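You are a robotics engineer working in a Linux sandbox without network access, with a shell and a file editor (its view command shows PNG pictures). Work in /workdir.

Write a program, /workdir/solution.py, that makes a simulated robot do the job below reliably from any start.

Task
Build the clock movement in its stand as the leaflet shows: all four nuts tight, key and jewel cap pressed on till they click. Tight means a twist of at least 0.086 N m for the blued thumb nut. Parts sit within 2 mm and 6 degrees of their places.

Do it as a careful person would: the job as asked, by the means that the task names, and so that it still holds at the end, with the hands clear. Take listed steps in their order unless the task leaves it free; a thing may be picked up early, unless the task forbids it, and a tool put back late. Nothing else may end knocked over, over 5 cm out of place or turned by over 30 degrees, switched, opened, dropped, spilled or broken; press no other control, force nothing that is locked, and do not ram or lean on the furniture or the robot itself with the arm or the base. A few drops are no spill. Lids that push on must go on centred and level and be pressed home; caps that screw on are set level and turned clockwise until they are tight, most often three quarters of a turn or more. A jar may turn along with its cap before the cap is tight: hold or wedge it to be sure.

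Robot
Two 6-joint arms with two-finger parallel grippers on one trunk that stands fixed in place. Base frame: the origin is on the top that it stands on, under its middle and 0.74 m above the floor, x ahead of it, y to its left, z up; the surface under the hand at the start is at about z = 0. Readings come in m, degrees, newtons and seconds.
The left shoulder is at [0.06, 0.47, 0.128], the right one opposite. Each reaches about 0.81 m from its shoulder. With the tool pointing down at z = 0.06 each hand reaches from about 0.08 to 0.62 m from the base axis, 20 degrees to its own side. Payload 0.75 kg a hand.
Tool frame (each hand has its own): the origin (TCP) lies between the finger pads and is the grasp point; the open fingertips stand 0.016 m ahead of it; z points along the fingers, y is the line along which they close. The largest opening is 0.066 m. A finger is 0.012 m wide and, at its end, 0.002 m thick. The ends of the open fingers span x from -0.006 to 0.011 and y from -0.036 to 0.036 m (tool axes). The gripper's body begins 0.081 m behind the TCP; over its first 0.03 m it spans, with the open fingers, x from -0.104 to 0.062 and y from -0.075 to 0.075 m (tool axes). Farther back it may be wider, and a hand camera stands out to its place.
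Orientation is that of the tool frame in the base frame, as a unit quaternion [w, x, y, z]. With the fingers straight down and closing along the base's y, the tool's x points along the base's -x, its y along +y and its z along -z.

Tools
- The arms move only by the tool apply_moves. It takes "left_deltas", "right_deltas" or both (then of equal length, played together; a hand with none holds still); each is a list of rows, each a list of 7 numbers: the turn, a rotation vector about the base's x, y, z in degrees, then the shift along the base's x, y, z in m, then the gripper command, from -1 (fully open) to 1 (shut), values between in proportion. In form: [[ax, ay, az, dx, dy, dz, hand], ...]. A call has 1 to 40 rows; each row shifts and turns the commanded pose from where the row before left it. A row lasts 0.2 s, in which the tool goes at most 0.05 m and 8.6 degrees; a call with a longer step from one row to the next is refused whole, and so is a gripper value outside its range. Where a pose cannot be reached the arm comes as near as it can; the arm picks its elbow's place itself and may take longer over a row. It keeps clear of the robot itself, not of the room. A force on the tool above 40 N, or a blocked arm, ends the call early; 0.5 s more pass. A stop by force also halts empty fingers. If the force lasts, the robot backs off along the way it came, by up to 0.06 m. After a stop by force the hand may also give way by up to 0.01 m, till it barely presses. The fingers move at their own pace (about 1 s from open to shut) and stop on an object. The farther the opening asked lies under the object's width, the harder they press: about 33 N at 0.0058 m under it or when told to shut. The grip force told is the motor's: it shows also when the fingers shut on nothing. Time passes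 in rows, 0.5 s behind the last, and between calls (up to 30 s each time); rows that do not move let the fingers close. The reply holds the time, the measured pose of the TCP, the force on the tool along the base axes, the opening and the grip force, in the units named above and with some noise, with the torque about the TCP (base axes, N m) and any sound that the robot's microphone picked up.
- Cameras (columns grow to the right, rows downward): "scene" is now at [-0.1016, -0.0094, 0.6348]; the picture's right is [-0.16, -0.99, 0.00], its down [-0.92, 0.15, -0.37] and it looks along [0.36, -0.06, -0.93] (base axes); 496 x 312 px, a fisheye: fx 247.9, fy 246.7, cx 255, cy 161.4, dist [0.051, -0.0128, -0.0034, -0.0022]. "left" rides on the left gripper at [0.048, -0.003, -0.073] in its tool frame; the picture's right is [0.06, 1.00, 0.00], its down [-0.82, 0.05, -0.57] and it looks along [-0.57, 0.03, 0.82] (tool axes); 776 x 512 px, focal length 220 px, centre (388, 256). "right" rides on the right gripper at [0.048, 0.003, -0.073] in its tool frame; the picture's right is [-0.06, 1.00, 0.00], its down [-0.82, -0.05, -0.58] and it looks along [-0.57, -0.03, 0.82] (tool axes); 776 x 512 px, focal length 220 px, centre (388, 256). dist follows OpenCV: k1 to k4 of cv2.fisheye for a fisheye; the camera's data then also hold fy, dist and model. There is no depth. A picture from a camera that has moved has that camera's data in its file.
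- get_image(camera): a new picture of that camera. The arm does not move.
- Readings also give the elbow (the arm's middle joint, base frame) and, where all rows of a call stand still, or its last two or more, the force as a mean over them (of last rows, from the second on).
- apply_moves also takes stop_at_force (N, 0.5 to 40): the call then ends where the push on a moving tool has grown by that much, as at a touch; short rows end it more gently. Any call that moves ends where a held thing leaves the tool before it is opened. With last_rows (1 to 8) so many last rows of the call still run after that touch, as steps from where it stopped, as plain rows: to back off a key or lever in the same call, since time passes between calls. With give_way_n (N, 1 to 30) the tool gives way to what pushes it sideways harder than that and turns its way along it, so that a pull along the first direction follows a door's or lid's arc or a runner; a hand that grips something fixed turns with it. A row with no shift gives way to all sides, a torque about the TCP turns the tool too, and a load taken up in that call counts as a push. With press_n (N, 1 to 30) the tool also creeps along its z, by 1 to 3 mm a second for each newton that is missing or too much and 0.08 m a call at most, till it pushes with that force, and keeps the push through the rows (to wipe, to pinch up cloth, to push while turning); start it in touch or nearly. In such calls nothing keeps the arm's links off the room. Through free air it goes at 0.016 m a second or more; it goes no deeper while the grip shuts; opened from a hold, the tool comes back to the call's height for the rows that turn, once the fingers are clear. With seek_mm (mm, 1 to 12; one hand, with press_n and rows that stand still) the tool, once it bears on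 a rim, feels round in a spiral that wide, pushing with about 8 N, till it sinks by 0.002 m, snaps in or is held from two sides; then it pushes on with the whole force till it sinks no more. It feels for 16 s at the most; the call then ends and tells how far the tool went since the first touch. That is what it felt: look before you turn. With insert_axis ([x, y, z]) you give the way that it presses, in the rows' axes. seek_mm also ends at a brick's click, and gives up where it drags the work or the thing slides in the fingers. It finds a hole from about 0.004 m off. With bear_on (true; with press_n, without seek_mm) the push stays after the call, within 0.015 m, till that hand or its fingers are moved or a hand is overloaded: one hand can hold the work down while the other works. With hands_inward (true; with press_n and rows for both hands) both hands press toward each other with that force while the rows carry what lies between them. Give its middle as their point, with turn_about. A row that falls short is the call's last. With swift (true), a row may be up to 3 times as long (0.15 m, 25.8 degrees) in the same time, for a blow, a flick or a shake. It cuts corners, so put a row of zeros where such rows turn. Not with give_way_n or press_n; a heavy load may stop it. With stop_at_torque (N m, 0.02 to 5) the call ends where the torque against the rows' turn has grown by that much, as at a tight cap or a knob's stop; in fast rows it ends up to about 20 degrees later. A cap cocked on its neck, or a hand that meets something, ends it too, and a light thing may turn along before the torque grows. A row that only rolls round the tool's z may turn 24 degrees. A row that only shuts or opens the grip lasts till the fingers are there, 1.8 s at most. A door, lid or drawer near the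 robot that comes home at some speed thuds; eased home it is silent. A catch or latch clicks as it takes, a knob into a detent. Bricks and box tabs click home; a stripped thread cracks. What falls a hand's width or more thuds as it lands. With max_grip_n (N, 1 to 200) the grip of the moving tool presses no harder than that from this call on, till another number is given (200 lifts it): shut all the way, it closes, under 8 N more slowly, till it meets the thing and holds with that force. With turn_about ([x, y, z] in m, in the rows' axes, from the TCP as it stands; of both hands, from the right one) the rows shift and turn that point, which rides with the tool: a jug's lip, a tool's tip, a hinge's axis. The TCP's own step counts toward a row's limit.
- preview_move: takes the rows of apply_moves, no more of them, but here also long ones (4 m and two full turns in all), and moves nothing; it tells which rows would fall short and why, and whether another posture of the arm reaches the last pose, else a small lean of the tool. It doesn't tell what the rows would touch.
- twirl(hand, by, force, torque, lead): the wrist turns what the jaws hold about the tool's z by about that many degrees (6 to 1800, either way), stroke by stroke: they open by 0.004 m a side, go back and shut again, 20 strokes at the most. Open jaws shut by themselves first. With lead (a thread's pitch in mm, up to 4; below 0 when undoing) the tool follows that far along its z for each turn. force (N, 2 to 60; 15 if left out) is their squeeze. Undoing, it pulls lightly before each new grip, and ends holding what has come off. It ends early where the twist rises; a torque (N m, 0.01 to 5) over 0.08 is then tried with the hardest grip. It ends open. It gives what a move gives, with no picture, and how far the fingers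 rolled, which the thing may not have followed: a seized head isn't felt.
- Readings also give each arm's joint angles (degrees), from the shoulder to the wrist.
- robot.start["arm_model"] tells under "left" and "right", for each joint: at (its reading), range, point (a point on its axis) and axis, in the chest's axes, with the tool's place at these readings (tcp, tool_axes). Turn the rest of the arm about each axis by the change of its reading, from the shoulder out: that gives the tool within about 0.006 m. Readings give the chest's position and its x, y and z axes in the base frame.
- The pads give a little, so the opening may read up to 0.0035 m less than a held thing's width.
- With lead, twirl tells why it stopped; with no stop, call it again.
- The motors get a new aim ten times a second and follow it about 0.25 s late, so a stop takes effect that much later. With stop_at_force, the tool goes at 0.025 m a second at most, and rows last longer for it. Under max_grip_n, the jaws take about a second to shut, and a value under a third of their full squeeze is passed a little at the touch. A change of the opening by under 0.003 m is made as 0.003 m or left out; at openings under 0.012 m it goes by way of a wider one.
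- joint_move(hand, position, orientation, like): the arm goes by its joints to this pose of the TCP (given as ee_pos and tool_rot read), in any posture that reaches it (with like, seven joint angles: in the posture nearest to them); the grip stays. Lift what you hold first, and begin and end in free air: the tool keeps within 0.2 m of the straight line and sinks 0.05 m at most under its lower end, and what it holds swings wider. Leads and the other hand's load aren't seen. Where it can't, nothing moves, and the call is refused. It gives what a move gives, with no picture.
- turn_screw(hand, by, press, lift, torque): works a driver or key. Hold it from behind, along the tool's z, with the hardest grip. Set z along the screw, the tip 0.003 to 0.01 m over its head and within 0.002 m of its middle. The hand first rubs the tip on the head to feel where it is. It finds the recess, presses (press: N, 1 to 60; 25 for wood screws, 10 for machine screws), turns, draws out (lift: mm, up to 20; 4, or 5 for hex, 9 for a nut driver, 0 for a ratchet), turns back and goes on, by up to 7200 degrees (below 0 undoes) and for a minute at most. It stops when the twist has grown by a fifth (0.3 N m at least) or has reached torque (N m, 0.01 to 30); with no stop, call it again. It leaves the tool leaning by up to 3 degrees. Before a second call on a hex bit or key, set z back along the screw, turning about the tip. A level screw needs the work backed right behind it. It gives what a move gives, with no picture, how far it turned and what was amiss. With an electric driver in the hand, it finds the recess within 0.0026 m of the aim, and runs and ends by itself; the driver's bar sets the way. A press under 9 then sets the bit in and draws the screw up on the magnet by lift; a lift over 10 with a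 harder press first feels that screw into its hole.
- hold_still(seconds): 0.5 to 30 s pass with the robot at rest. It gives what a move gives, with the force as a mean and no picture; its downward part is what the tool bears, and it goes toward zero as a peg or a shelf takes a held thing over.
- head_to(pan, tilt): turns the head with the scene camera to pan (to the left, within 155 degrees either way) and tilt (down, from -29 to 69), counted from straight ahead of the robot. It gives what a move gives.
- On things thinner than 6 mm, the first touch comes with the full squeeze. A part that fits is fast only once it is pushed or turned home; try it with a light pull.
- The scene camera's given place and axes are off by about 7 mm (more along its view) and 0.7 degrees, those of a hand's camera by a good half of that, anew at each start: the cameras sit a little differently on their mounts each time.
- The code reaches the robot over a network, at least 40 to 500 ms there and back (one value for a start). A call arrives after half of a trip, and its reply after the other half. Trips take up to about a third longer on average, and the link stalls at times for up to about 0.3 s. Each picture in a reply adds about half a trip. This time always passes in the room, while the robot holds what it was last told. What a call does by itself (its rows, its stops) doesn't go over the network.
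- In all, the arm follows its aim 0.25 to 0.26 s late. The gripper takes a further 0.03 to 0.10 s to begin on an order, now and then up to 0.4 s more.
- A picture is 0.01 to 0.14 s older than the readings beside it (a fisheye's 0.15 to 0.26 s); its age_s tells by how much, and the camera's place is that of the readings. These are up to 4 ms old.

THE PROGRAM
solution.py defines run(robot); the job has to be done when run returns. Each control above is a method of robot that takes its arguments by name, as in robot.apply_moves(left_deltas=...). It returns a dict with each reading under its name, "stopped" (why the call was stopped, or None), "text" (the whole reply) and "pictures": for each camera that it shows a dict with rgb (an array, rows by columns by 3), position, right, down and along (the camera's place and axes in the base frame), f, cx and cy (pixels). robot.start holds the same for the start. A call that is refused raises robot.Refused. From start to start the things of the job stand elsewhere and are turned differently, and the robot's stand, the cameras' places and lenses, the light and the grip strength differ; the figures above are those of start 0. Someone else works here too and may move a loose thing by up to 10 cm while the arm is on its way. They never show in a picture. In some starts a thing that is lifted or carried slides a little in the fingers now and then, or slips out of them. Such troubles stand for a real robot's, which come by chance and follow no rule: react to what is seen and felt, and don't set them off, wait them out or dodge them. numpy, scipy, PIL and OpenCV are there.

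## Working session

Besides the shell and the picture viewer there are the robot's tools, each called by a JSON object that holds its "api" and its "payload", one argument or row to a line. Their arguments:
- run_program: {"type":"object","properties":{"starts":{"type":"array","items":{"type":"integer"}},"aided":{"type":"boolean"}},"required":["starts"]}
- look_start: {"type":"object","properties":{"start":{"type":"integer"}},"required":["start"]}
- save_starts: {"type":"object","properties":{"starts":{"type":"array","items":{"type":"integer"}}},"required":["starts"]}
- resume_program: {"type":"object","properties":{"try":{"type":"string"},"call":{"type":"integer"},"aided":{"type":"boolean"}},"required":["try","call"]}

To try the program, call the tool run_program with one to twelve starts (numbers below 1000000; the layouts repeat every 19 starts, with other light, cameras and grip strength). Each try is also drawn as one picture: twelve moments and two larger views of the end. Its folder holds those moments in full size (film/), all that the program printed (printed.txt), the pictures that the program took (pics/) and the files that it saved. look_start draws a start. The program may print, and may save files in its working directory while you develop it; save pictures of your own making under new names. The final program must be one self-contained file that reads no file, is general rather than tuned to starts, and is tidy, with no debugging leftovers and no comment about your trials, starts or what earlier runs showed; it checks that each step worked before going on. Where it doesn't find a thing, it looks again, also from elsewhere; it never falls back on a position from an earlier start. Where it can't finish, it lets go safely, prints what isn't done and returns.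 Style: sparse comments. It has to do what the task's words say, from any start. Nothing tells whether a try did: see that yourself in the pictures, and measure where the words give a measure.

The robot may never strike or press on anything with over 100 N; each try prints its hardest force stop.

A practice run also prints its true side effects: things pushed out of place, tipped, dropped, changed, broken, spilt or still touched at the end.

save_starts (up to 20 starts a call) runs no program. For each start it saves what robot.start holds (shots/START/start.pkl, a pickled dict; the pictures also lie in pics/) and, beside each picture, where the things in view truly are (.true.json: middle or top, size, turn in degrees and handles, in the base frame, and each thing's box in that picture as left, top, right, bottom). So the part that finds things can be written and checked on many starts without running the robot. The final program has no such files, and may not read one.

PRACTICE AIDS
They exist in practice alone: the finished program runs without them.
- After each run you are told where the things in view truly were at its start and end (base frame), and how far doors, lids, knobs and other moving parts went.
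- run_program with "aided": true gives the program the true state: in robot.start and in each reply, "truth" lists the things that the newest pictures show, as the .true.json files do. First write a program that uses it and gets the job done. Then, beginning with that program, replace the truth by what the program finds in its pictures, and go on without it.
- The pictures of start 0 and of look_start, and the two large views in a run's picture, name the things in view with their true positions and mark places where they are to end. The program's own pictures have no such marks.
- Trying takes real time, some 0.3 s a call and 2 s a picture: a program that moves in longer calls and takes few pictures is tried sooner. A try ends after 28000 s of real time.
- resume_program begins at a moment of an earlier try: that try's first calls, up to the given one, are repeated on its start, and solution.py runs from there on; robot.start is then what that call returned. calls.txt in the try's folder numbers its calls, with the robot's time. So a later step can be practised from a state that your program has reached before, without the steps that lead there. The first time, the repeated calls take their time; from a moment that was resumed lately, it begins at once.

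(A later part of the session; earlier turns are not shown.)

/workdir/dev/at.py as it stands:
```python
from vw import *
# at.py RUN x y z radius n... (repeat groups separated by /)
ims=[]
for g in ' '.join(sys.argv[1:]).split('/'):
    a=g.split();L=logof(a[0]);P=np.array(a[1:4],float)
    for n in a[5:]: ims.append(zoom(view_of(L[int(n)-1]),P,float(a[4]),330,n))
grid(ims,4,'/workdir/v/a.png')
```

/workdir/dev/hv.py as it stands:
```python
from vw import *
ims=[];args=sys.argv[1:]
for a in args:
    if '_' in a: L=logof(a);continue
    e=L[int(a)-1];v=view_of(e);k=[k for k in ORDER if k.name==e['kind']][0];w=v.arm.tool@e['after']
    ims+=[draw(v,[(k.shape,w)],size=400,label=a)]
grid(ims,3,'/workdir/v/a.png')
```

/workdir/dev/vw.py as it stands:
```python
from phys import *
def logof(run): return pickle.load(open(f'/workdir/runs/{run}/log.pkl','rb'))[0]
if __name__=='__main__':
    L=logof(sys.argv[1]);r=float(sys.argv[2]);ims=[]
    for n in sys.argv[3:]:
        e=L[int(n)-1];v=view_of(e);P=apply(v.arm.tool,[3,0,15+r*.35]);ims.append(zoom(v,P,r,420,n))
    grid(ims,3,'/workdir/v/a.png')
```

View /workdir/v/a.png

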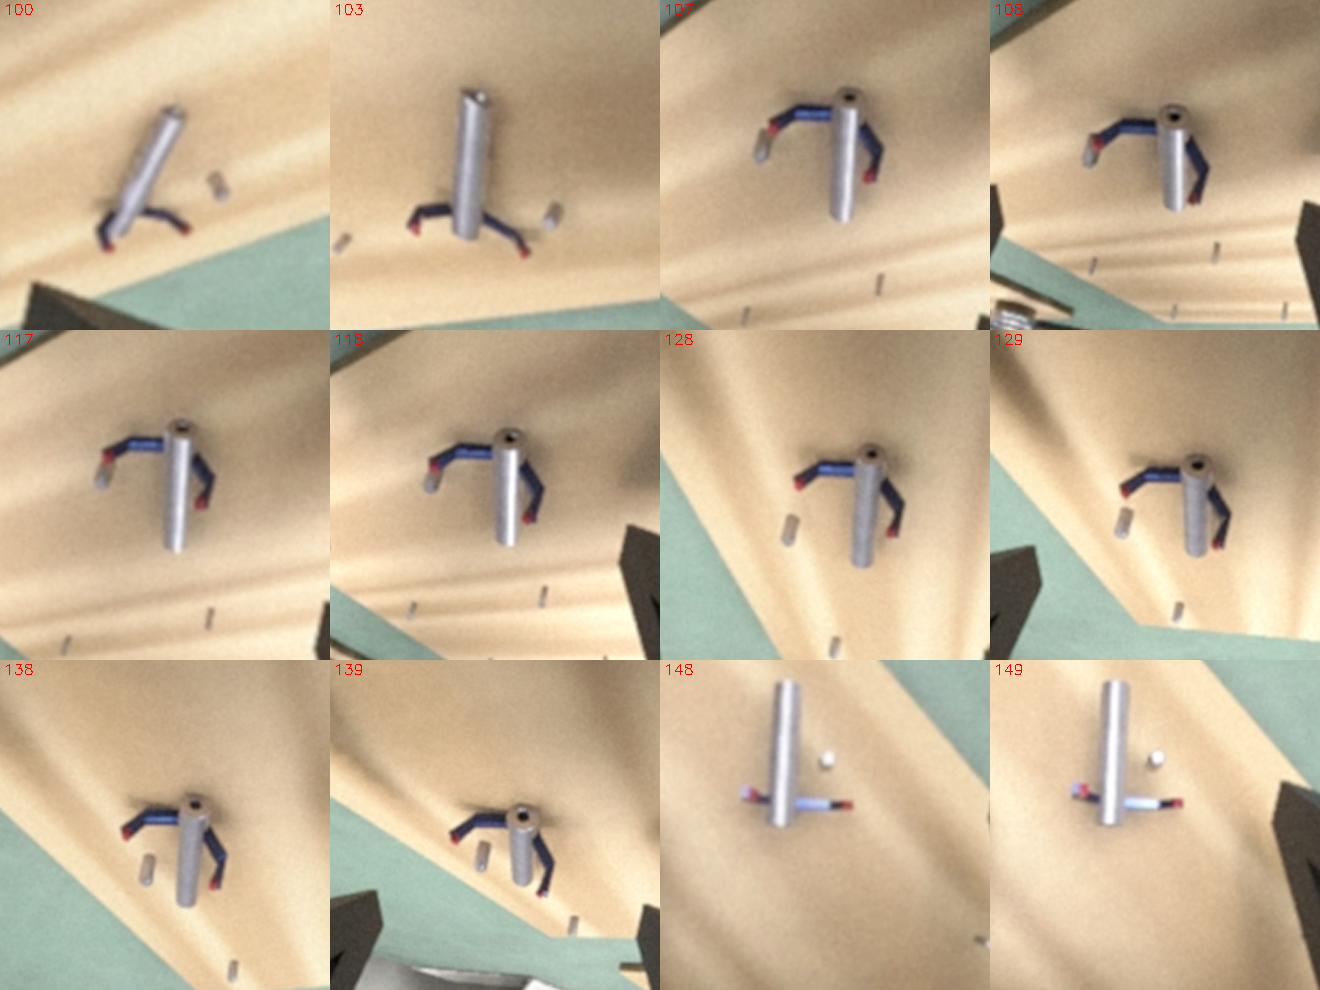

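```bash
cd /workdir; cat /tmp/y2.py; python /tmp/y2.py 041_start126 'pallet' 96 260 | cut -c1-220 | head -30; cat src/g_recog.py
```

```text
import pickle,sys
L=pickle.load(open(f'/workdir/runs/{sys.argv[1]}/log.pkl','rb'))[0]
for n in range(int(sys.argv[3]),int(sys.argv[4])+1):
    for t in L[n-1]['truth'] or []:
        if sys.argv[2] in t['name']: print(n,[round(v*1000,1) for v in t['centre']],t['yaw'],t['tilt'])
96 [294.0, 173.0, 27.0] -31.0 0
97 [294.0, 173.0, 27.0] -31.0 0
98 [295.0, 173.0, 52.0] -24.0 1
99 [323.0, 163.0, 16.0] -126.0 90
100 [323.0, 163.0, 16.0] -126.0 90
101 [323.0, 163.0, 16.0] -126.0 90
102 [323.0, 163.0, 16.0] -126.0 90
103 [323.0, 163.0, 16.0] -126.0 90
104 [323.0, 163.0, 16.0] -126.0 90
105 [323.0, 163.0, 16.0] -126.0 90
106 [323.0, 163.0, 16.0] -126.0 90
107 [323.0, 163.0, 16.0] -126.0 90
108 [323.0, 163.0, 16.0] -126.0 90
109 [324.0, 165.0, 16.0] -122.0 90
110 [324.0, 165.0, 16.0] -122.0 90
111 [324.0, 165.0, 16.0] -122.0 90
112 [324.0, 165.0, 16.0] -122.0 90
113 [324.0, 165.0, 16.0] -122.0 90
114 [324.0, 165.0, 16.0] -122.0 90
115 [324.0, 165.0, 16.0] -122.0 90
116 [324.0, 165.0, 16.0] -122.0 90
117 [324.0, 165.0, 16.0] -122.0 90
118 [324.0, 165.0, 16.0] -122.0 90
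119 [324.0, 168.0, 42.0] -127.0 91
120 [314.0, 173.0, 16.0] 168.0 90
121 [314.0, 173.0, 16.0] 168.0 90
122 [314.0, 173.0, 16.0] 168.0 90
123 [314.0, 173.0, 16.0] 168.0 90
124 [314.0, 173.0, 16.0] 168.0 90
125 [314.0, 173.0, 16.0] 168.0 90
REST_TOP = 18.0
FAINT, FAIR, SURE = 0.2, 0.38, 0.5
QUICK, THOROUGH = (0.6, 0.43), (0.7, 0.7, 0.5)
AIRY = (*WHEELS, ANCHOR, STRAIGHT, RATCHET)
TINTS = {BARREL: (0.14, 0), LARGE: (0.3, 0), MEDIUM: (0.32, 0), SMALL: (0.32, 0), ANCHOR: (0, 0.18), PILLAR: (0.72, 0),
         NUT: (0, 0.75), BALANCE: (0.01, 0.07), CAP: (0, 0.72), KEY: (0.72, 0)}


@functools.lru_cache(None)
def resting_ways(kind):
    """The rotations in which a kind of part can lie on a level top."""
    solids = kind.shape.solids
    middles = np.array([np.array([x, y, (z0 + z1) / 2])[[0, 2, 1] if upright else [0, 1, 2]] for x, y, _, _, z0, z1, upright in solids])
    centre = np.average(middles, 0, (solids[:, 2] ** 2 - solids[:, 3].clip(0) ** 2) * (solids[:, 5] - solids[:, 4]))
    hull = ConvexHull(kind.cloud)
    corners, ways = kind.cloud[hull.vertices] - centre, []
    downs = hull.equations[:, :3]
    if not kind.period:
        downs = np.c_[np.hypot(downs[:, 0], downs[:, 1]), 0 * downs[:, 0], downs[:, 2]]
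    heights = (downs @ corners.T).max(1)
    for down, height in sorted(zip(downs, heights), key=lambda pair: pair[1]):
        way = swing(down + [1e-4, 0, 0], -UP)
        twins = [down, down * [-1, -1, 1]] if kind.period == 180 else [down]
        rocked = [rot_y(k) @ way for k in (-3, 3)] + [turn(np.array(k) * 2) @ way for k in itertools.product((-1, 1), (-1, 0, 1), (0,)) if kind.period]
        if all((corners @ -other[2]).max() > height for other in rocked) and \
                all(angle_between(twin, -other[2]) > 12 for twin in twins for other in ways):
            ways.append(way)
    return ways


def attitudes(kind, stage):
    """Rotations to try when looking for a part: as it usually stands, as it may have fallen, or propped up anyhow."""
    if stage == USUAL:
        way = rot_x(90) if kind is KEY else np.eye(3)
        return [rot_z(yaw) @ way for yaw in range(0, 360 if kind is KEY else kind.period, 10) or [0]]
    if stage == FALLEN:
        ways = resting_ways(kind) + [rot_y(tilt) for tilt in (15, 32) if not kind.period]
        ways += [turn(18 * rot_z(side)[0]) @ rot_x(90) for side in range(0, 360, 90) if kind is KEY]
    elif kind.period:
        ways = [rot_y(tilt) @ rot_z(spin) for tilt in range(12, 180, 13) for spin in range(0, kind.period, 45 if abs(tilt - 90) > 60 else 30)]
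    else:
        ways = [rot_y(tilt) for tilt in range(45, 180, 12)]
    return [rot_z(yaw) @ way for way in ways for yaw in (range(0, 360, 15) if kind.period or abs(way[2, 2]) < 0.99 else [0])]


def best_views(views, spot, count=4):
    ranked = []
    for view in views:
        uv = view.project(spot + lattice(12, 12) + UP * 14)
        far = norm(view.pose[:3, 3] - spot)
        if far < 380 and view.clear(uv).mean() > 0.7:
            at = uv.clip(0, view.size - 1).astype(int)
            ranked.append((far + 150 * (view.trust[at[:, 1], at[:, 0]] == 0).mean(), len(ranked), view))
    return [view for *_, view in sorted(ranked)[:count]]


def off_colour(kind, stuff, slack, alone=True):
    """How far the shares of brass and blue among these pixels are from the kind's; unless alone, only a lack counts."""
    shares = [(stuff == material).sum() / max(len(stuff), 1) for material in (BRASS, BLUE)]
    lack = np.sqrt(TINTS.get(kind, (0, 0))) - np.sqrt(shares)
    return np.maximum((np.abs(lack) if alone else lack) - slack, 0).sum()


def jewel_vote(view, where):
    """1 if the end of the cap that shows is red just when it is its top, else -1; 0 if no end shows."""
    facing = unit(apply(inverse(where), view.pose[:3, 3]) - CAP.middle)[2]
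    uv = view.project(apply(where, lattice(1.5, 0.7) + UP * CAP.crown * (facing > 0)))
    red, green, _ = sample(view.rgb, uv).T + 8.0
    return np.sign(facing * ((red / green).max() - 1.5)) * (abs(facing) > 0.3 and view.clear(uv).all())


def merit(part, views):
    """How well a part's edges, outline and colours agree with the views; about 0.5 to 0.8 for a true one."""
    scores, weights = [0.0], [0.01]
    for view in views:
        found = fit(part.kind.shape, [view], part.pose, spread(0.3, (2, 2, 0.5)), reaches=(3.5, 2.5, 1.5, 1.5))
        window, mask = silhouette(view, apply(found.pose, part.kind.cloud))
        odd, inner = view.odd[window], (mask > 0) & (view.materials[window] != UNSEEN)
        outer = (cv2.dilate(mask, np.ones((13, 13))) > cv2.dilate(mask, np.ones((7, 7)))) & (view.trust[window] > 0)
        if found.seen > 0.15 and view.clear(view.project(part.cloud()[::9])).mean() > 0.7:
            spill = odd[outer].sum() / (outer.sum() + 5) - 0.12 * (part.kind in BRIDGES)
            empty = max((0.55 if part.kind in AIRY else 0.85) - odd[inner].mean(), 0)
            tint = off_colour(part.kind, view.materials[window][inner], 0.17) + 0.15 * (part.kind is CAP and jewel_vote(view, found.pose) < 0)
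            scores.append(found.score - 0.6 * max(spill, 0) - 0.7 * empty - tint)
            weights.append(norm(view.pose[:3, 3] - part.middle) ** -2 * 1e4)
    return np.average(scores, weights=weights)


def filling(kind, views, where, offsets):
    """How much of the part, shifted by each of the offsets, falls on pixels that show some unknown thing."""
    points, shares = kind.cloud[::len(kind.cloud) // 60], []
    blue = (np.hypot(*points[:, :2].T) > 4.2)[:, None]
    for view in views:
        moved = view.project(where[:3, 3] + offsets) - view.project(where[:3, 3])
        u, v = np.int32(view.project(apply(where, points)) + 0.5 + moved[:, None]).clip(0, view.size - 1).T
        hits = view.odd[v, u] & (view.trust[v, u] > 0)
        shares.append((hits & ((view.materials[v, u] >= BLUE) == blue) if kind is ANCHOR else hits).mean(0))
    return np.mean(shares, 0)


def fitted(kind, views, where, stage):
    prior = spread((0.5, 0.5, 6), (5, 5, 1)) if stage == USUAL else spread(6, (5, 5, 2.5))
    part = Part(kind, fit(kind.shape, views, where, prior).pose, stage)
    part.merit = merit(part, views) - 0.02 * stage - 0.03 * (part.tilt > 150) - 0.03 * max(-4 - part.cloud()[:, 2].min(), 0)
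    return part


def judged(layout, part):
    """The part, with less merit where other things lay before."""
    part.merit -= 0.15 * layout.clutter[coarse_cells(part.cloud())].mean()
    return part


def match(kind, views, spot, levels, stage):
    """The part of this kind that fits best near a spot."""
    offsets, by_edges, by_bulk = lattice(9 + kind.radius / 2.5 + kind.height / 5 * (stage > USUAL), 1.5), [], []
    for axes, level in itertools.product(attitudes(kind, stage), levels):
        where = laid(kind, axes, spot, level)
        for some in (views[:3], views[:1]) if stage > USUAL or not kind.period else (views[:3],):
            scores, by_one = scan(kind.shape, some, where, offsets), stage > USUAL and len(some) == 1
            if by_one:
                scores += 0.8 * filling(kind, some, where, offsets)
            (by_bulk if by_one else by_edges).append((scores.max(), shifted(where, offsets[scores.argmax()])))
    starts = [where for _, where in sorted(by_edges, key=lambda start: -start[0])[:(2, 5, 20)[stage]]]
    for _, where in sorted(by_bulk, key=lambda start: -start[0])[:(0, 8, 25)[stage]]:
        depths = np.arange(-12, 13)[:, None] * unit(where[:3, 3] - views[0].pose[:3, 3])
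        starts.append(shifted(where, depths[(scan(kind.shape, views, where, depths) + filling(kind, views, where, depths)).argmax()]))
    parts = [fitted(kind, views, where, stage) for where in starts]
    chance = np.random.default_rng(0)
    for _ in range((0, 0, 8)[stage]):
        for part in sorted(parts, key=lambda part: -part.merit)[:6]:
            step = chance.normal(size=6) * (9, 9, 9, 2, 2, 2)
            where = part.pose @ pose(rot_x(180), 2 * kind.middle) if chance.random() < 0.2 else part.pose
            parts.append(fitted(kind, views, nudged(where @ pose(None, kind.middle), step) @ pose(None, -kind.middle), stage))
    return max(parts, key=lambda part: part.merit)


def matches(layout, spot, kinds, stage):
    views = best_views(layout.views, spot)
    floor, stuff = layout.level(spot + lattice(8 if stage == USUAL else 20, 8)), [np.zeros(0)]
    for view in views:
        near = covered(view, spot + box_points((-10, -10, floor.min()), (10, 10, 36), 40))
        stuff.append(view.materials[near & view.odd & (view.trust > 0)])
    stuff = np.concatenate(stuff)
    parts = [match(kind, views, spot, {*floor, *[REST_TOP] * (kind in BRIDGES and bool(floor.max()))}, stage)
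             for kind in kinds if len(stuff) > 12 * len(views) * kind.radius / 5 > 0 and off_colour(kind, stuff, 0.38, len(kinds) > 1) == 0]
    return [judged(layout, part) for part in parts if part.middle[2] > PLATE_TOP - 5 or not layout.taken[coarse_cells(part.middle)]]


def evidence(shape, views, where, rival):
    """How clearly the views show those edges of a pose that its rival lacks."""
    total = count = 1e-6
    for view in views:
        keep, _, uv, normal, weight = view.outline(shape, where)
        others = view.outline(shape, rival)[2]
        if len(keep) and len(others):
            own = weight * (cKDTree(others).query(uv)[0] > 1.5)
            offset, clarity = view.nearest_edges(uv, normal, shape.rows[keep, 11], 1.5)
            total, count = total + (own * clarity * np.exp(-(offset / 0.8) ** 2)).sum(), count + own.sum()
    return total / count


def overturned(part, views):
    """The part's pose the other way up if the views speak for that, else None."""
    shape, offsets, fits = part.kind.shape, lattice(3.2, 0.8), []
    if part.kind is not CAP and (part.kind not in (BARREL, *BRIDGES, NUT, BALANCE, RATCHET) or abs(part.tilt - 90) < 50):
        return None
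    for rise in (-3, 0, 3):
        where = shifted(part.pose @ pose(rot_x(180), 2 * part.kind.middle), UP * rise)
        fits.append(fit(shape, views, shifted(where, offsets[scan(shape, views, where, offsets).argmax()]), spread((1, 1, 4), (10, 10, 2))))
    flipped = max(fits, key=lambda found: found.score).pose
    if part.kind is CAP:
        lead = sum(jewel_vote(view, part.pose) for view in views)
    else:
        # Undersides have fainter edges, and only a dropped part is likely to show one.
        lead = evidence(shape, views, part.pose, flipped) - evidence(shape, views, flipped, part.pose)
        lead -= (0.15 if part.dropped or part.tilt > 90 else -0.05) * np.sign(90 - part.tilt)
    note('   lead', round(lead, 2))
    return flipped if lead < 0 else None


def overlap(a, b):
    return norm((a.middle - b.middle)[:2]) < max(0.7 * max(a.kind.radius, b.kind.radius), 9) + 8 * (max(a.tilt, b.tilt) > 40)


def covers(parts, spot):
    return any(np.hypot(*(part.cloud() - spot)[:, :2].T).min() < 9 for part in parts)


def assign(candidates, wanted):
    """The best choice of candidates for the wanted kinds, with no two in one place."""
    groups = []
    for part in sorted((part for part in candidates if part.merit > FAINT), key=lambda part: -part.merit):
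        home = next((group for group in groups if overlap(part, group[0])), None)
        groups.append([part]) if home is None else home.append(part)
    table = [[next((part for part in group if part.kind is kind), None) for kind in wanted] for group in groups]
    gains = np.reshape([[part.merit - FAINT if part else 0 for part in row] for row in table], (len(groups), len(wanted)))
    return [table[i][j] for i, j in zip(*linear_sum_assignment(gains, maximize=True)) if table[i][j]]


def recognise(layout, wanted, spots, bars, earlier=()):
    """Finds the wanted parts among the spots, trying each further stage for those that are under its bar."""
    candidates = [judged(layout, fitted(part.kind, best_views(layout.views, part.middle * [1, 1, 0]), part.pose, part.stage)) for part in earlier]
    for (stage, bar), spot in itertools.product(enumerate(bars), spots):
        sure = [part for part in assign(candidates, wanted) if part.merit > bar]
        kinds = [kind for kind in ORDER if wanted.count(kind) > sum(part.kind is kind for part in sure)]
        if kinds and not covers(sure, spot):
            candidates += matches(layout, spot, kinds, stage)
    return assign(candidates, wanted)
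```

```bash
cd /workdir; cat dev/harness.py | head -90; cat dev/mv.py; python dev/mv.py 041_start126 536 545 | cut -c1-200
```

```text
import pickle, time, traceback
np.set_printoptions(precision=2, suppress=True, linewidth=200)
LOG, MOVES = [], []
_run = run


def run(robot):
    global note, print
    import builtins
    t = time.time(); out = open('notes.txt', 'w'); J = []
    def note(*w):
        builtins.print(f'[{round(time.time()-t)}s {len(LOG)}p {len(MOVES)}m]', *w, file=out, flush=True)
    def print(*w):
        builtins.print(*w); note('PRINT', *w)
    init = Job.__init__
    def patched(s, r):
        init(s, r); J.append(s)
    Job.__init__ = patched
    def look(s):
        b = J[0]; r = s.robot.get_image(camera=s.name); p = dict(r['pictures'][s.name])
        v = s.adopt(View(p)); p['rgb'] = cv2.imencode('.png', p['rgb'][:400])[1]
        LOG.append(dict(tag='', arm=s.name, pic=p, truth=r.get('truth'), plate=b.plate.copy(), state={a.name: dict(q=a.q, read=a.read, width=a.width, errors=a.errors.copy()) for a in b.arms}))
        return v
    Arm.look = look
    call = Arm.call
    def call2(s, control, **k):
        call(s, control, **k)
        rows = np.array(k.get(s.name + '_deltas', [[0] * 7]))
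        MOVES.append(dict(arm=s.name, pic=len(LOG), n=len(rows), step=rows.sum(0)[:6] * [1, 1, 1, 1e3, 1e3, 1e3], grip=s.grip, tool=s.tool, q=s.q, width=s.width, force=s.force, torque=s.torque, stopped=s.stopped))
        if s.stopped and 'twist' not in str(s.stopped) and 'torque' not in str(s.stopped): note('   STOPPED', s.name, str(s.stopped)[:90], s.tool[:3, 3].round(), s.force)
    Arm.call = call2
    follow = Hold.follow
    def follow2(s, view):
        LOG[-1].update(kind=s.kind.name, before=s.settled.copy()); follow(s, view); LOG[-1]['after'] = s.pose.copy()
    Hold.follow = follow2
    #EXTRA
    try: _run(robot)
    except Exception:
        note(traceback.format_exc()); builtins.print(traceback.format_exc()[-600:])
    finally:
        j = J[0]; pickle.dump((j.calibration.held, j.ground.astype(np.float16)), open('state.pkl', 'wb'))
        pickle.dump((LOG, robot.start.get('truth')), open('log.pkl', 'wb')); pickle.dump(MOVES, open('moves.pkl', 'wb'))
        builtins.print('real', round(time.time() - t), 's', len(LOG), 'pics')
import pickle,sys,numpy as np
np.set_printoptions(precision=1,suppress=True,linewidth=220)
M=pickle.load(open(f'/workdir/runs/{sys.argv[1]}/moves.pkl','rb'))
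for i in range(int(sys.argv[2])-1,int(sys.argv[3])):
    m=M[i];print(i+1,m['arm'][0],m['n'],'step',m['step'][3:],'at',m['tool'][:3,3],'q',m['q'].round().astype(int),'w',round(m['width'],1),'F',m['force'],str(m['stopped'] or '')[:60])
536 l 2 step [-0.4 -0.9  0. ] at [305.9 149.7  48.2] q [ 63  32  87 -24  88 155] w 21.3 F [-4.5 10.5  0.7] 
537 l 5 step [-0.7 -0.1 -6. ] at [306.7 147.7  44.8] q [ 63  32  87 -24  87 155] w 21.3 F [-0.3 -0.3  3.8] 
538 l 5 step [-1.1  1.  -6. ] at [304.3 147.4  38.2] q [ 64  32  88 -24  86 156] w 21.3 F [ 0.4 -2.5  3.4] 
539 l 5 step [ 0.2  1.2 -6. ] at [304.7 148.7  33.8] q [ 64  33  88 -24  86 156] w 21.3 F [ 1.5 -2.7  3.8] 
540 l 4 step [ 0.   0.5 -4.8] at [304.6 149.2  29.9] q [ 64  33  88 -24  86 156] w 21.3 F [ 0.6 -1.8  3.6] 
541 l 3 step [ 0.   0.1 -2.4] at [304.6 148.9  29. ] q [ 64  33  88 -24  85 156] w 21.3 F [ 0.1 -0.5  8.1] 
542 l 2 step [ 0.   0.3 -1.9] at [304.6 148.6  28.8] q [ 64  33  88 -24  85 156] w 21.6 F [ 1.2 -5.5 12.9] 
543 l 6 step [0.  0.  9.2] at [304.1 149.1  29.2] q [ 64  33  88 -24  85 156] w 21.0 F [0.3 1.1 0.1] 
544 l 1 step [0. 0. 0.] at [303.7 149.6  29. ] q [ 64  33  88 -24  86 156] w 0.0 F [-0.6  1.5 -0.2] 
545 l 1 step [0. 0. 0.] at [303.6 149.8  29. ] q [ 64  33  88 -24  86 156] w 14.0 F [ 1.9 -5.3  0.6] 
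```

```bash
cd /workdir; cat src/g_map.py
```

```text
MAT, WOOD, GLARE, STEEL, BRASS, BLUE, RED, UNSEEN = range(8)
CELL, BOARD_TOP = 2, 8.0
LEVELS = np.array([2, 5, 8, 11, 14, 17, 20, 24, 28, 32, 36, 40, 44])
GRID = np.dstack(np.meshgrid(*(np.arange(n // CELL) * CELL + low for n, low in zip(MAP_SIZE, MAP_ORIGIN)), [0], indexing="ij"))
FIXED = np.maximum.reduce([height * (np.linalg.norm(GRID - middle, axis=2) < radius) for middle, radius, height in (
    ((0, 0, 0), 52, 25), ((-5, 0, 0), 40, 600), *(((60, y, 0), *size) for y in (-470, 470) for size in ((108, 45), (75, 190))))]).astype(np.float32)


def chroma(rgb):
    logs = np.log(cv2.GaussianBlur(rgb.astype(np.float32), (0, 0), 0.7) + 8)
    return logs[..., 0] - logs[..., 1], logs[..., 2] - logs[..., 1], logs[..., 1]


def mat_colour(views):
    """The green mat's chroma, as one camera renders it."""
    red, blue, light = (np.concatenate(part) for part in zip(*(chroma(view.rgb[:200:3, ::3]) for view in views)))
    mat = (light > 4) & (red < np.percentile(red[light > 4], 8) + 0.07)
    for _ in range(2):
        colour = np.median(red[mat]), np.median(blue[mat])
        mat = (light > 4) & (np.abs(red - colour[0]) < 0.06) & (np.abs(blue - colour[1]) < 0.06)
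    return colour


def materials(view, mat):
    red, blue, light = chroma(view.rgb)
    red, blue, coded = red - mat[0], blue - mat[1], np.clip(light * 40, 0, 255).astype(np.uint8)
    even = cv2.absdiff(coded, cv2.medianBlur(coded, 15)) < 11
    pale = even & (blue > -0.34) & (red < 0.5)
    tests = {UNSEEN: view.blocked > 0, MAT: even & (np.abs(red) < 0.085) & (np.abs(blue) < 0.1),
             WOOD: pale & (red > 0.2) & (blue < -0.06), GLARE: pale & (view.rgb[..., 0] > 245),
             BLUE: blue > 0.3, RED: red > 0.55, BRASS: blue < -0.34}
    return np.select(list(tests.values()), list(tests), STEEL).astype(np.uint8)


def disc(diameter):
    return cv2.getStructuringElement(cv2.MORPH_ELLIPSE, (int(diameter / CELL) | 1,) * 2)


def covered(view, points, margin=0):
    """The pixels within the hull of these points."""
    mask = np.zeros_like(view.blocked)
    ahead = points[apply(inverse(view.pose), points)[:, 2] > 5]
    if len(ahead):
        cv2.fillConvexPoly(mask, cv2.convexHull(view.project(ahead).clip(-9000, 9000).round().astype(np.int32)), 1)
    return cv2.dilate(mask, np.ones((2 * margin + 1,) * 2)) > 0


def vote(views, masks, z):
    """The share of the views in which each cell of the level z falls on the mask, and their weight."""
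    total = np.zeros((*MAP_SIZE // CELL, 2), np.float32)
    for view, mask in zip(views, masks):
        lens = np.array([[view.f, 0, view.centre[0]], [0, view.f, view.centre[1]], [0, 0, 1]])
        spread_out = np.c_[[0, CELL, 0], [CELL, 0, 0], np.r_[MAP_ORIGIN, z] - view.pose[:3, 3]]
        total += cv2.warpPerspective(np.dstack([mask * view.trust, view.trust]).astype(np.float32), lens @ view.pose[:3, :3].T @ spread_out,
                                     total.shape[1::-1], flags=cv2.INTER_LINEAR | cv2.WARP_INVERSE_MAP)
    return total[..., 0] / (total[..., 1] + 1e-3), total[..., 1]


def coarse_cells(points):
    return tuple(at // CELL for at in cells(points))


def fine(coarse):
    return np.kron(coarse, np.ones((CELL, CELL))).astype(np.float32)


def inside(where, half):
    return (np.abs(apply(inverse(where), GRID)[..., :2]) < half).all(2)


def silhouette(view, points):
    """The window of the picture round these points, and their mask in it."""
    uv = view.project(points).round().astype(int)
    low, high = np.clip(uv.min(0) - 9, 0, view.size - 1), np.clip(uv.max(0) + 10, 1, view.size)
    uv = uv[((uv >= low) & (uv < high)).all(1)] - low
    mask = np.zeros((high - low)[::-1], np.uint8)
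    mask[uv[:, 1], uv[:, 0]] = 1
    return np.s_[low[1]:high[1], low[0]:high[0]], cv2.morphologyEx(mask, cv2.MORPH_CLOSE, np.ones((3, 3)))


def board_raised(before, after, cloud):
    """Whether wood has come to cover what was bare mat near a part."""
    points = after.on_level(np.dstack(np.meshgrid(*map(np.arange, after.size))), BOARD_TOP)
    was_mat = sample(np.uint8(materials(before, before.arm.mat) == MAT) * 255, before.project(points)) > 200
    near = (np.linalg.norm(points - cloud.mean(0), axis=2) < 150) & before.clear(before.project(points)) & ~covered(after, cloud, 6)
    newly = np.uint8(near & was_mat & (materials(after, after.arm.mat) == WOOD))
    note('   raised', cv2.erode(newly, np.ones((5, 5))).sum())
    return cv2.erode(newly, np.ones((5, 5))).sum() > 150


class Layout:
    """What a round of views tells of the bench: boards, tall things, and small things standing about."""

    def __init__(self, views, plate, earlier=None):
        self.views, self.plate = views, plate
        self.taken = (FIXED > 0) | inside(plate, (90, 52))
        for view in views:
            self.prepare(view)
        self.boards = earlier.boards if earlier else self.find_boards()
        self.floor = sum((inside(*board) for board in self.boards), 0 * FIXED).clip(0, 1) * BOARD_TOP
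        self.tall = earlier.tall if earlier else self.find_tall()
        self.clutter = earlier.clutter if earlier else 0 * self.floor
        self.shunned = cv2.dilate(np.maximum(self.tall, FIXED), disc(14)) > 0
        for view in views:
            self.mark_oddities(view)

    def add(self, view):
        self.prepare(view)
        self.mark_oddities(view)
        self.views.append(view)

    def prepare(self, view):
        view.materials = materials(view, view.arm.mat)
        far = np.linalg.norm(view.on_mat() - view.pose[:3, 3], axis=2)
        usable = view.blocked == 0
        for corners in (((-89, -51, -PLATE_TOP), (89, 51, 2)), ((-74, -42, 0), (74, 42, 58))):
            usable &= ~covered(view, apply(self.plate, box_points(*corners, 20)))
        view.trust = (np.clip((400 - far) / 170, 0, 1) ** 2 * usable).astype(np.float16)

    def share(self, kinds, z):
        return vote(self.views, [np.isin(view.materials, kinds) for view in self.views], z)

    def level(self, points):
        return self.floor[coarse_cells(points)]

    def find_boards(self):
        wood, weight = self.share((WOOD, GLARE), BOARD_TOP)
        grain = self.share((WOOD,), BOARD_TOP)[0]
        bare = (self.share((MAT,), BOARD_TOP)[0] > 0.25) | (weight < 0.05) | self.taken
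        count, labels = cv2.connectedComponents(cv2.morphologyEx((~bare).astype(np.uint8), cv2.MORPH_OPEN, disc(62)))
        boards = []
        for area in (labels == k for k in range(1, count)):
            middle, size, angle = cv2.minAreaRect(GRID[area][:, :2].astype(np.float32))
            if wood[area].mean() > 0.5 and grain[area].mean() > 0.15 and max(size) < 250:
                boards.append((pose(rot_z(angle), (*middle, 0)), np.array(size) / 2 + 0.5))
        return boards

    def find_tall(self):
        """The leaflets, as slopes that rise from where the mat ends."""
        hidden = np.uint8((self.share((MAT,), 0)[0] < 0.2) & (self.floor == 0) & ~self.taken & (GRID[..., 0] > 300))
        hidden = cv2.dilate(hidden & cv2.dilate(cv2.morphologyEx(hidden, cv2.MORPH_OPEN, disc(70)), disc(24)), disc(8))
        return np.minimum(cv2.distanceTransform(hidden, cv2.DIST_L2, 5) * CELL * 2.8, 275)

    def mark_oddities(self, view):
        """Marks the pixels that are neither mat nor board."""
        view.odd = view.materials > MAT
        for where, half in self.boards:
            outer = covered(view, apply(where, box_points((*-half - 2, 0), (*half + 2, BOARD_TOP), 20)), 2)
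            inner = covered(view, apply(where, box_points((*-half + 5, BOARD_TOP), (*half - 5, BOARD_TOP), 20)))
            view.odd &= ~outer | (view.materials > GLARE)
            edge = outer & ~inner & (view.materials < BRASS)
            view.odd &= ~edge | (cv2.morphologyEx(np.uint8(view.odd), cv2.MORPH_OPEN, np.ones((5, 5))) > 0)
            view.trust[edge] *= 0.05
        view.trust[self.shunned[coarse_cells(view.on_mat())]] = 0

    def explain(self, part):
        for view in self.views:
            if apply(inverse(view.pose), part.middle)[2] > 50:
                window, mask = silhouette(view, part.cloud())
                view.trust[window][cv2.dilate(mask, np.ones((9, 9))) > 0] = 0

    def carve(self):
        """For each level, the cells that most views see as odd."""
        masks = [cv2.dilate(view.odd.astype(np.uint8), np.ones((3, 3))) for view in self.views]
        free = ~self.taken & ~self.shunned
        shares = [vote(self.views, masks, z) for z in LEVELS]
        return np.array([(share > 0.62) & (weight > 0.4) & free & (z > self.floor) for z, (share, weight) in zip(LEVELS, shares)])

    def spots(self):
        """Where things seem to stand, the bulkiest first."""
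        filled = self.carve()
        bulk = cv2.GaussianBlur((filled * np.exp(-LEVELS / 30)[:, None, None]).sum(0), (0, 0), 3.0)
        bulk += 1e-9 * np.arange(bulk.size).reshape(bulk.shape)
        peaks = (bulk >= cv2.dilate(bulk, disc(22))) & (bulk > 0.3) & inside(pose(None, (300, 0, 0)), (310, 540)) & ~self.shunned
        return list(GRID[peaks][np.argsort(-bulk[peaks])].astype(float))

    def ground(self):
        """The heights of all that has not been explained as a part, which counts as clutter from now on."""
        filled = self.carve()
        rooted = np.cumprod(filled | (LEVELS[:, None, None] <= self.floor), axis=0) * filled
        things = (rooted * LEVELS[:, None, None]).max(0)
        things = np.where(things > self.floor + 4, np.minimum(things + 3, 15), 0)
        self.clutter = cv2.dilate(np.uint8(things > 0), disc(8))
        return np.maximum(self.bare(), fine(things))

    def bare(self):
        return fine(np.maximum.reduce([self.floor, self.tall, FIXED]))
```

```bash
cd /workdir; grep -n -E '^\[[0-9]+s (30[1-9]|31[0-9]|33[5-9]|34[0-9]|35[0-9])p' runs/041_start126/notes.txt | grep -v -E 'peck|lower|stroke|twists' | cut -c1-200 | head -50;  python /tmp/y2.py 041_start126 'nut' 335 345 | cut -c1-220 | head -40
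```

```text
405:[2223s 301p 1255m]    inspect 0.72 0.68 [ 0.1  0.2  0.1  0.  -0.4  0. ] [0.72 0.43 0.36 0.2  0.18]
406:[2224s 301p 1255m] thumb nut at [ 316. -138.    7.] tilt 0 right 120 10 cost 0.4 direct
407:[2229s 302p 1259m]    sight 0.93 [-0.  -0.  -0.  -0.1  0.4 -0.8]
408:[2230s 303p 1261m]    sight 0.91 [-0.  -0.1  0.  -0.1  0.1 -0.2]
409:[2230s 303p 1261m]    lead 1.0
410:[2239s 303p 1280m]    reach [-0.2  0.1 -0.1  0.2 -0.6 -0.1] 1.8
411:[2242s 304p 1283m]    follow 0 0.78 [ 0.  -0.4 -0. ] [ 0.2  0.2 -0. ] [0.78 0.79 0.79 0.79 0.79 0.79 0.79 0.79]
412:[2248s 305p 1286m]    follow 0 0.76 [ 0.   0.5 -0. ] [-0.  -0.   0.1] [0.76 0.76 0.76 0.76 0.75 0.75 0.75 0.75]
413:[2252s 306p 1289m]    follow 0 0.72 [-0.1 -0.2  0.1] [-0.   0.  -0.1] [0.72 0.71 0.72 0.72 0.71 0.71 0.71 0.71]
434:[2278s 307p 1316m]    inspect 0.82 0.83 [ 0.  -0.6 -0.1 -0.2 -0.1  4.8] [0.82 0.82 0.32]
444:[2461s 309p 1474m]    inspect 0.76 0.83 [-0.6  0.1  0.  -0.   0.4  0.6] [0.76 0.76 0.13]
445:[2462s 309p 1474m] thumb nut at [ 315. -137.    7.] tilt 0 right 15 10 cost 0.0 direct
446:[2466s 310p 1478m]    sight 0.08 [ 0.   0.  -0.  15.4 -0.   0. ]
447:[2466s 310p 1478m] PRINT Trying again: the thumb nut is not where it was.
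448:[2472s 312p 1484m]    inspect 0.2 0.8 [-0.2  0.4  0.   0.1  0.1 -1.8] [0.2 0.1 0.1]
449:[2474s 313p 1486m]    inspect 0.21 0.85 [ 0.5  0.3 -0.1  0.1 -0.2 -1.1] [0.21 0.16 0.08]
450:[2476s 314p 1488m]    inspect 0.24 0.85 [-0.3  0.4  0.1  0.1  0.1 -1.6] [0.24 0.14 0.12]
451:[2480s 315p 1490m]    inspect 0.21 0.85 [ 0.6 -0.2 -0.  -0.1 -0.2 -1.1] [0.21 0.09 0.05]
488:[2763s 335p 1702m]    inspect 0.77 0.83 [-0.3  0.  -0.  -0.1  0.3  0.2] [0.77 0.75 0.16]
489:[2764s 335p 1702m] thumb nut at [ 69. -41.   7.] tilt 0 right 315 -22 cost 2.2 direct
490:[2770s 336p 1706m]    sight 0.87 [-0.  -0.   0.   0.3 -0.1 -1.3]
491:[2771s 337p 1708m]    sight 0.88 [ 0.   0.  -0.  -0.1 -0.  -1.1]
492:[2771s 337p 1708m]    lead 0.85
493:[2775s 337p 1717m]    reach [ 0.1  0.  -0.1 -0.1  0.  -0.4] -2.0
494:[2777s 338p 1720m]    follow 0 0.86 [ 0.  -0.   0.1] [-0.   0.1 -0.2] [0.86 0.87 0.86 0.86 0.87 0.87 0.87 0.87 0.87]
495:[2782s 339p 1723m]    follow 0 0.75 [-0.  0.  0.] [-0.   0.1 -0.1] [0.75 0.76 0.74 0.76 0.78 0.77 0.77 0.76]
496:[2784s 340p 1725m]    follow 0 0.64 [-0. -0. -0.] [0. 0. 0.] [0.64 0.67 0.65 0.65 0.68 0.65 0.66 0.66 0.66]
508:[2801s 341p 1741m]    inspect 0.7 0.72 [ 0.1 -0.  -0.   0.  -0.   7.7] [0.7  0.69 0.64]
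511:[2847s 342p 1794m]    STOPPED right stopped in row 4 (right hand): the held thing left the tool; the commanded pose is now the [204. -66.  98.] [-0.9 -3.4 -1.2]
525:[3097s 343p 1984m]    inspect 0.82 0.83 [-0.1 -0.2  0.  -0.2 -0.   0. ] [0.82 0.8  0.18]
526:[3098s 343p 1984m] thumb nut at [ 69. -41.   6.] tilt 0 right 330 -22 cost 1.9 direct
527:[3102s 344p 1987m]    sight 0.02 [-0.   0.  -0.  10.1  6.4 -0. ]
528:[3102s 344p 1987m] PRINT Trying again: the thumb nut is not where it was.
529:[3140s 356p 2017m] identify 6 0 [] -> []
335 [223.0, -345.0, 14.0] 54.0 0
335 [207.0, 0.0, 72.0] 168.0 0
336 [223.0, -345.0, 14.0] 54.0 0
336 [207.0, 0.0, 72.0] 168.0 0
337 [223.0, -345.0, 14.0] 54.0 0
337 [207.0, 0.0, 72.0] 168.0 0
338 [223.0, -345.0, 14.0] 54.0 0
338 [207.0, 0.0, 72.0] 168.0 0
339 [223.0, -345.0, 14.0] 54.0 0
339 [207.0, 0.0, 72.0] 168.0 0
340 [223.0, -345.0, 14.0] 54.0 0
340 [207.0, 0.0, 72.0] 168.0 0
341 [223.0, -345.0, 14.0] 54.0 0
341 [207.0, 0.0, 72.0] 168.0 0
342 [223.0, -345.0, 14.0] 54.0 0
342 [207.0, 0.0, 72.0] 168.0 0
343 [223.0, -345.0, 14.0] 54.0 0
343 [207.0, 0.0, 72.0] 168.0 0
344 [223.0, -345.0, 14.0] 54.0 0
344 [207.0, 0.0, 72.0] 168.0 0
345 [223.0, -345.0, 14.0] 54.0 0
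345 [207.0, 0.0, 72.0] 168.0 0
```

```bash
cd /workdir; grep -n -E '^\[[0-9]+s (10[3-9]|11[0-2])p' runs/041_start119/notes.txt | grep -v -E 'peck' | cut -c1-200 | head -50;  python /tmp/y2.py 041_start119 'escape' 104 112 | cut -c1-220 | head -40; python dev/hv.py 041_start119 106 107 108; cp v/a.png v/b.png; python dev/at.py 041_start119 129 278 19 40 109 110 / 041_start119 101 283 9 35 119 128 137 154 163 164
```

```text
129:[534s 103p 380m]    inspect 0.57 0.74 [-0.2 -0.2  0.1 -0.1 -0.1  0. ] [0.57 0.55 0.19 0.11 0.1 ]
130:[534s 103p 380m] escape wheel at [187. 223.  20.] tilt 0 left 270 20 cost 3.9 direct
131:[537s 104p 383m]    sight 0.73 [-0.1  0.1  0.   0.3  0.3 -0.7]
132:[538s 105p 385m]    sight 0.67 [-0.1  0.1  0.  -0.1  0.1  0.3]
133:[541s 105p 394m]    reach [ 0.2  0.2 -0.1 -0.2  0.9  1. ] -3.0
134:[544s 106p 397m]    follow 0.045 0.69 [ 0.1 -6.8 -0.3] [-0.3  0.  -0.1] [0.61 0.69 0.67 0.68 0.67 0.67 0.69 0.68 0.65]
135:[544s 106p 397m] PRINT Trying again: the escape wheel has turned in the fingers.
136:[549s 107p 400m]    follow 0 0.65 [ 0.  -0.1 -0. ] [-0.  0.  0.] [0.65 0.64 0.64 0.66 0.63 0.63 0.64 0.66]
137:[559s 107p 410m]    lower [-0.4  1.2  7.3] -2.9 [ 1.8 -5.5  2.5]
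138:[560s 107p 411m]    lower [-0.1  0.3  5. ] 0.6 [-0.5 -1.   6. ]
139:[560s 107p 412m]    lower [ 1.5 -3.   4.7] 8.8 [-0.7  1.  14.2]
140:[567s 108p 419m] escape wheel at [129. 278.  19.] tilt 1 left 30 32 cost 5.1 direct
141:[571s 109p 422m]    sight 0.59 [ 0.1  0.1 -0.   0.2 -0.9  0. ]
142:[573s 110p 424m]    sight 0.59 [ 0.1  0.1 -0.  -0.3 -0.2  0.5]
143:[575s 110p 429m]    reach [ 0.1 -0.   0.  -0.1 -0.2  0. ] -0.4
144:[575s 110p 430m] PRINT Trying again: the escape wheel is not in the fingers.
104 [187.0, 226.0, 19.0] 158.0 0
105 [187.0, 226.0, 19.0] 158.0 0
106 [184.0, 227.0, 61.0] 162.0 8
107 [134.0, 273.0, 71.0] 176.0 3
108 [129.0, 281.0, 19.0] 174.0 0
109 [129.0, 281.0, 19.0] 174.0 0
110 [129.0, 281.0, 19.0] 174.0 0
111 [101.0, 287.0, 8.0] -9.0 76
112 [101.0, 287.0, 8.0] -9.0 76Traceback (most recent call last):
  File "/workdir/dev/hv.py", line 5, in <module>
    e=L[int(a)-1];v=view_of(e);k=[k for k in ORDER if k.name==e['kind']][0];w=v.arm.tool@e['after']
                                                              ~^^^^^^^^
KeyError: 'kind'
```

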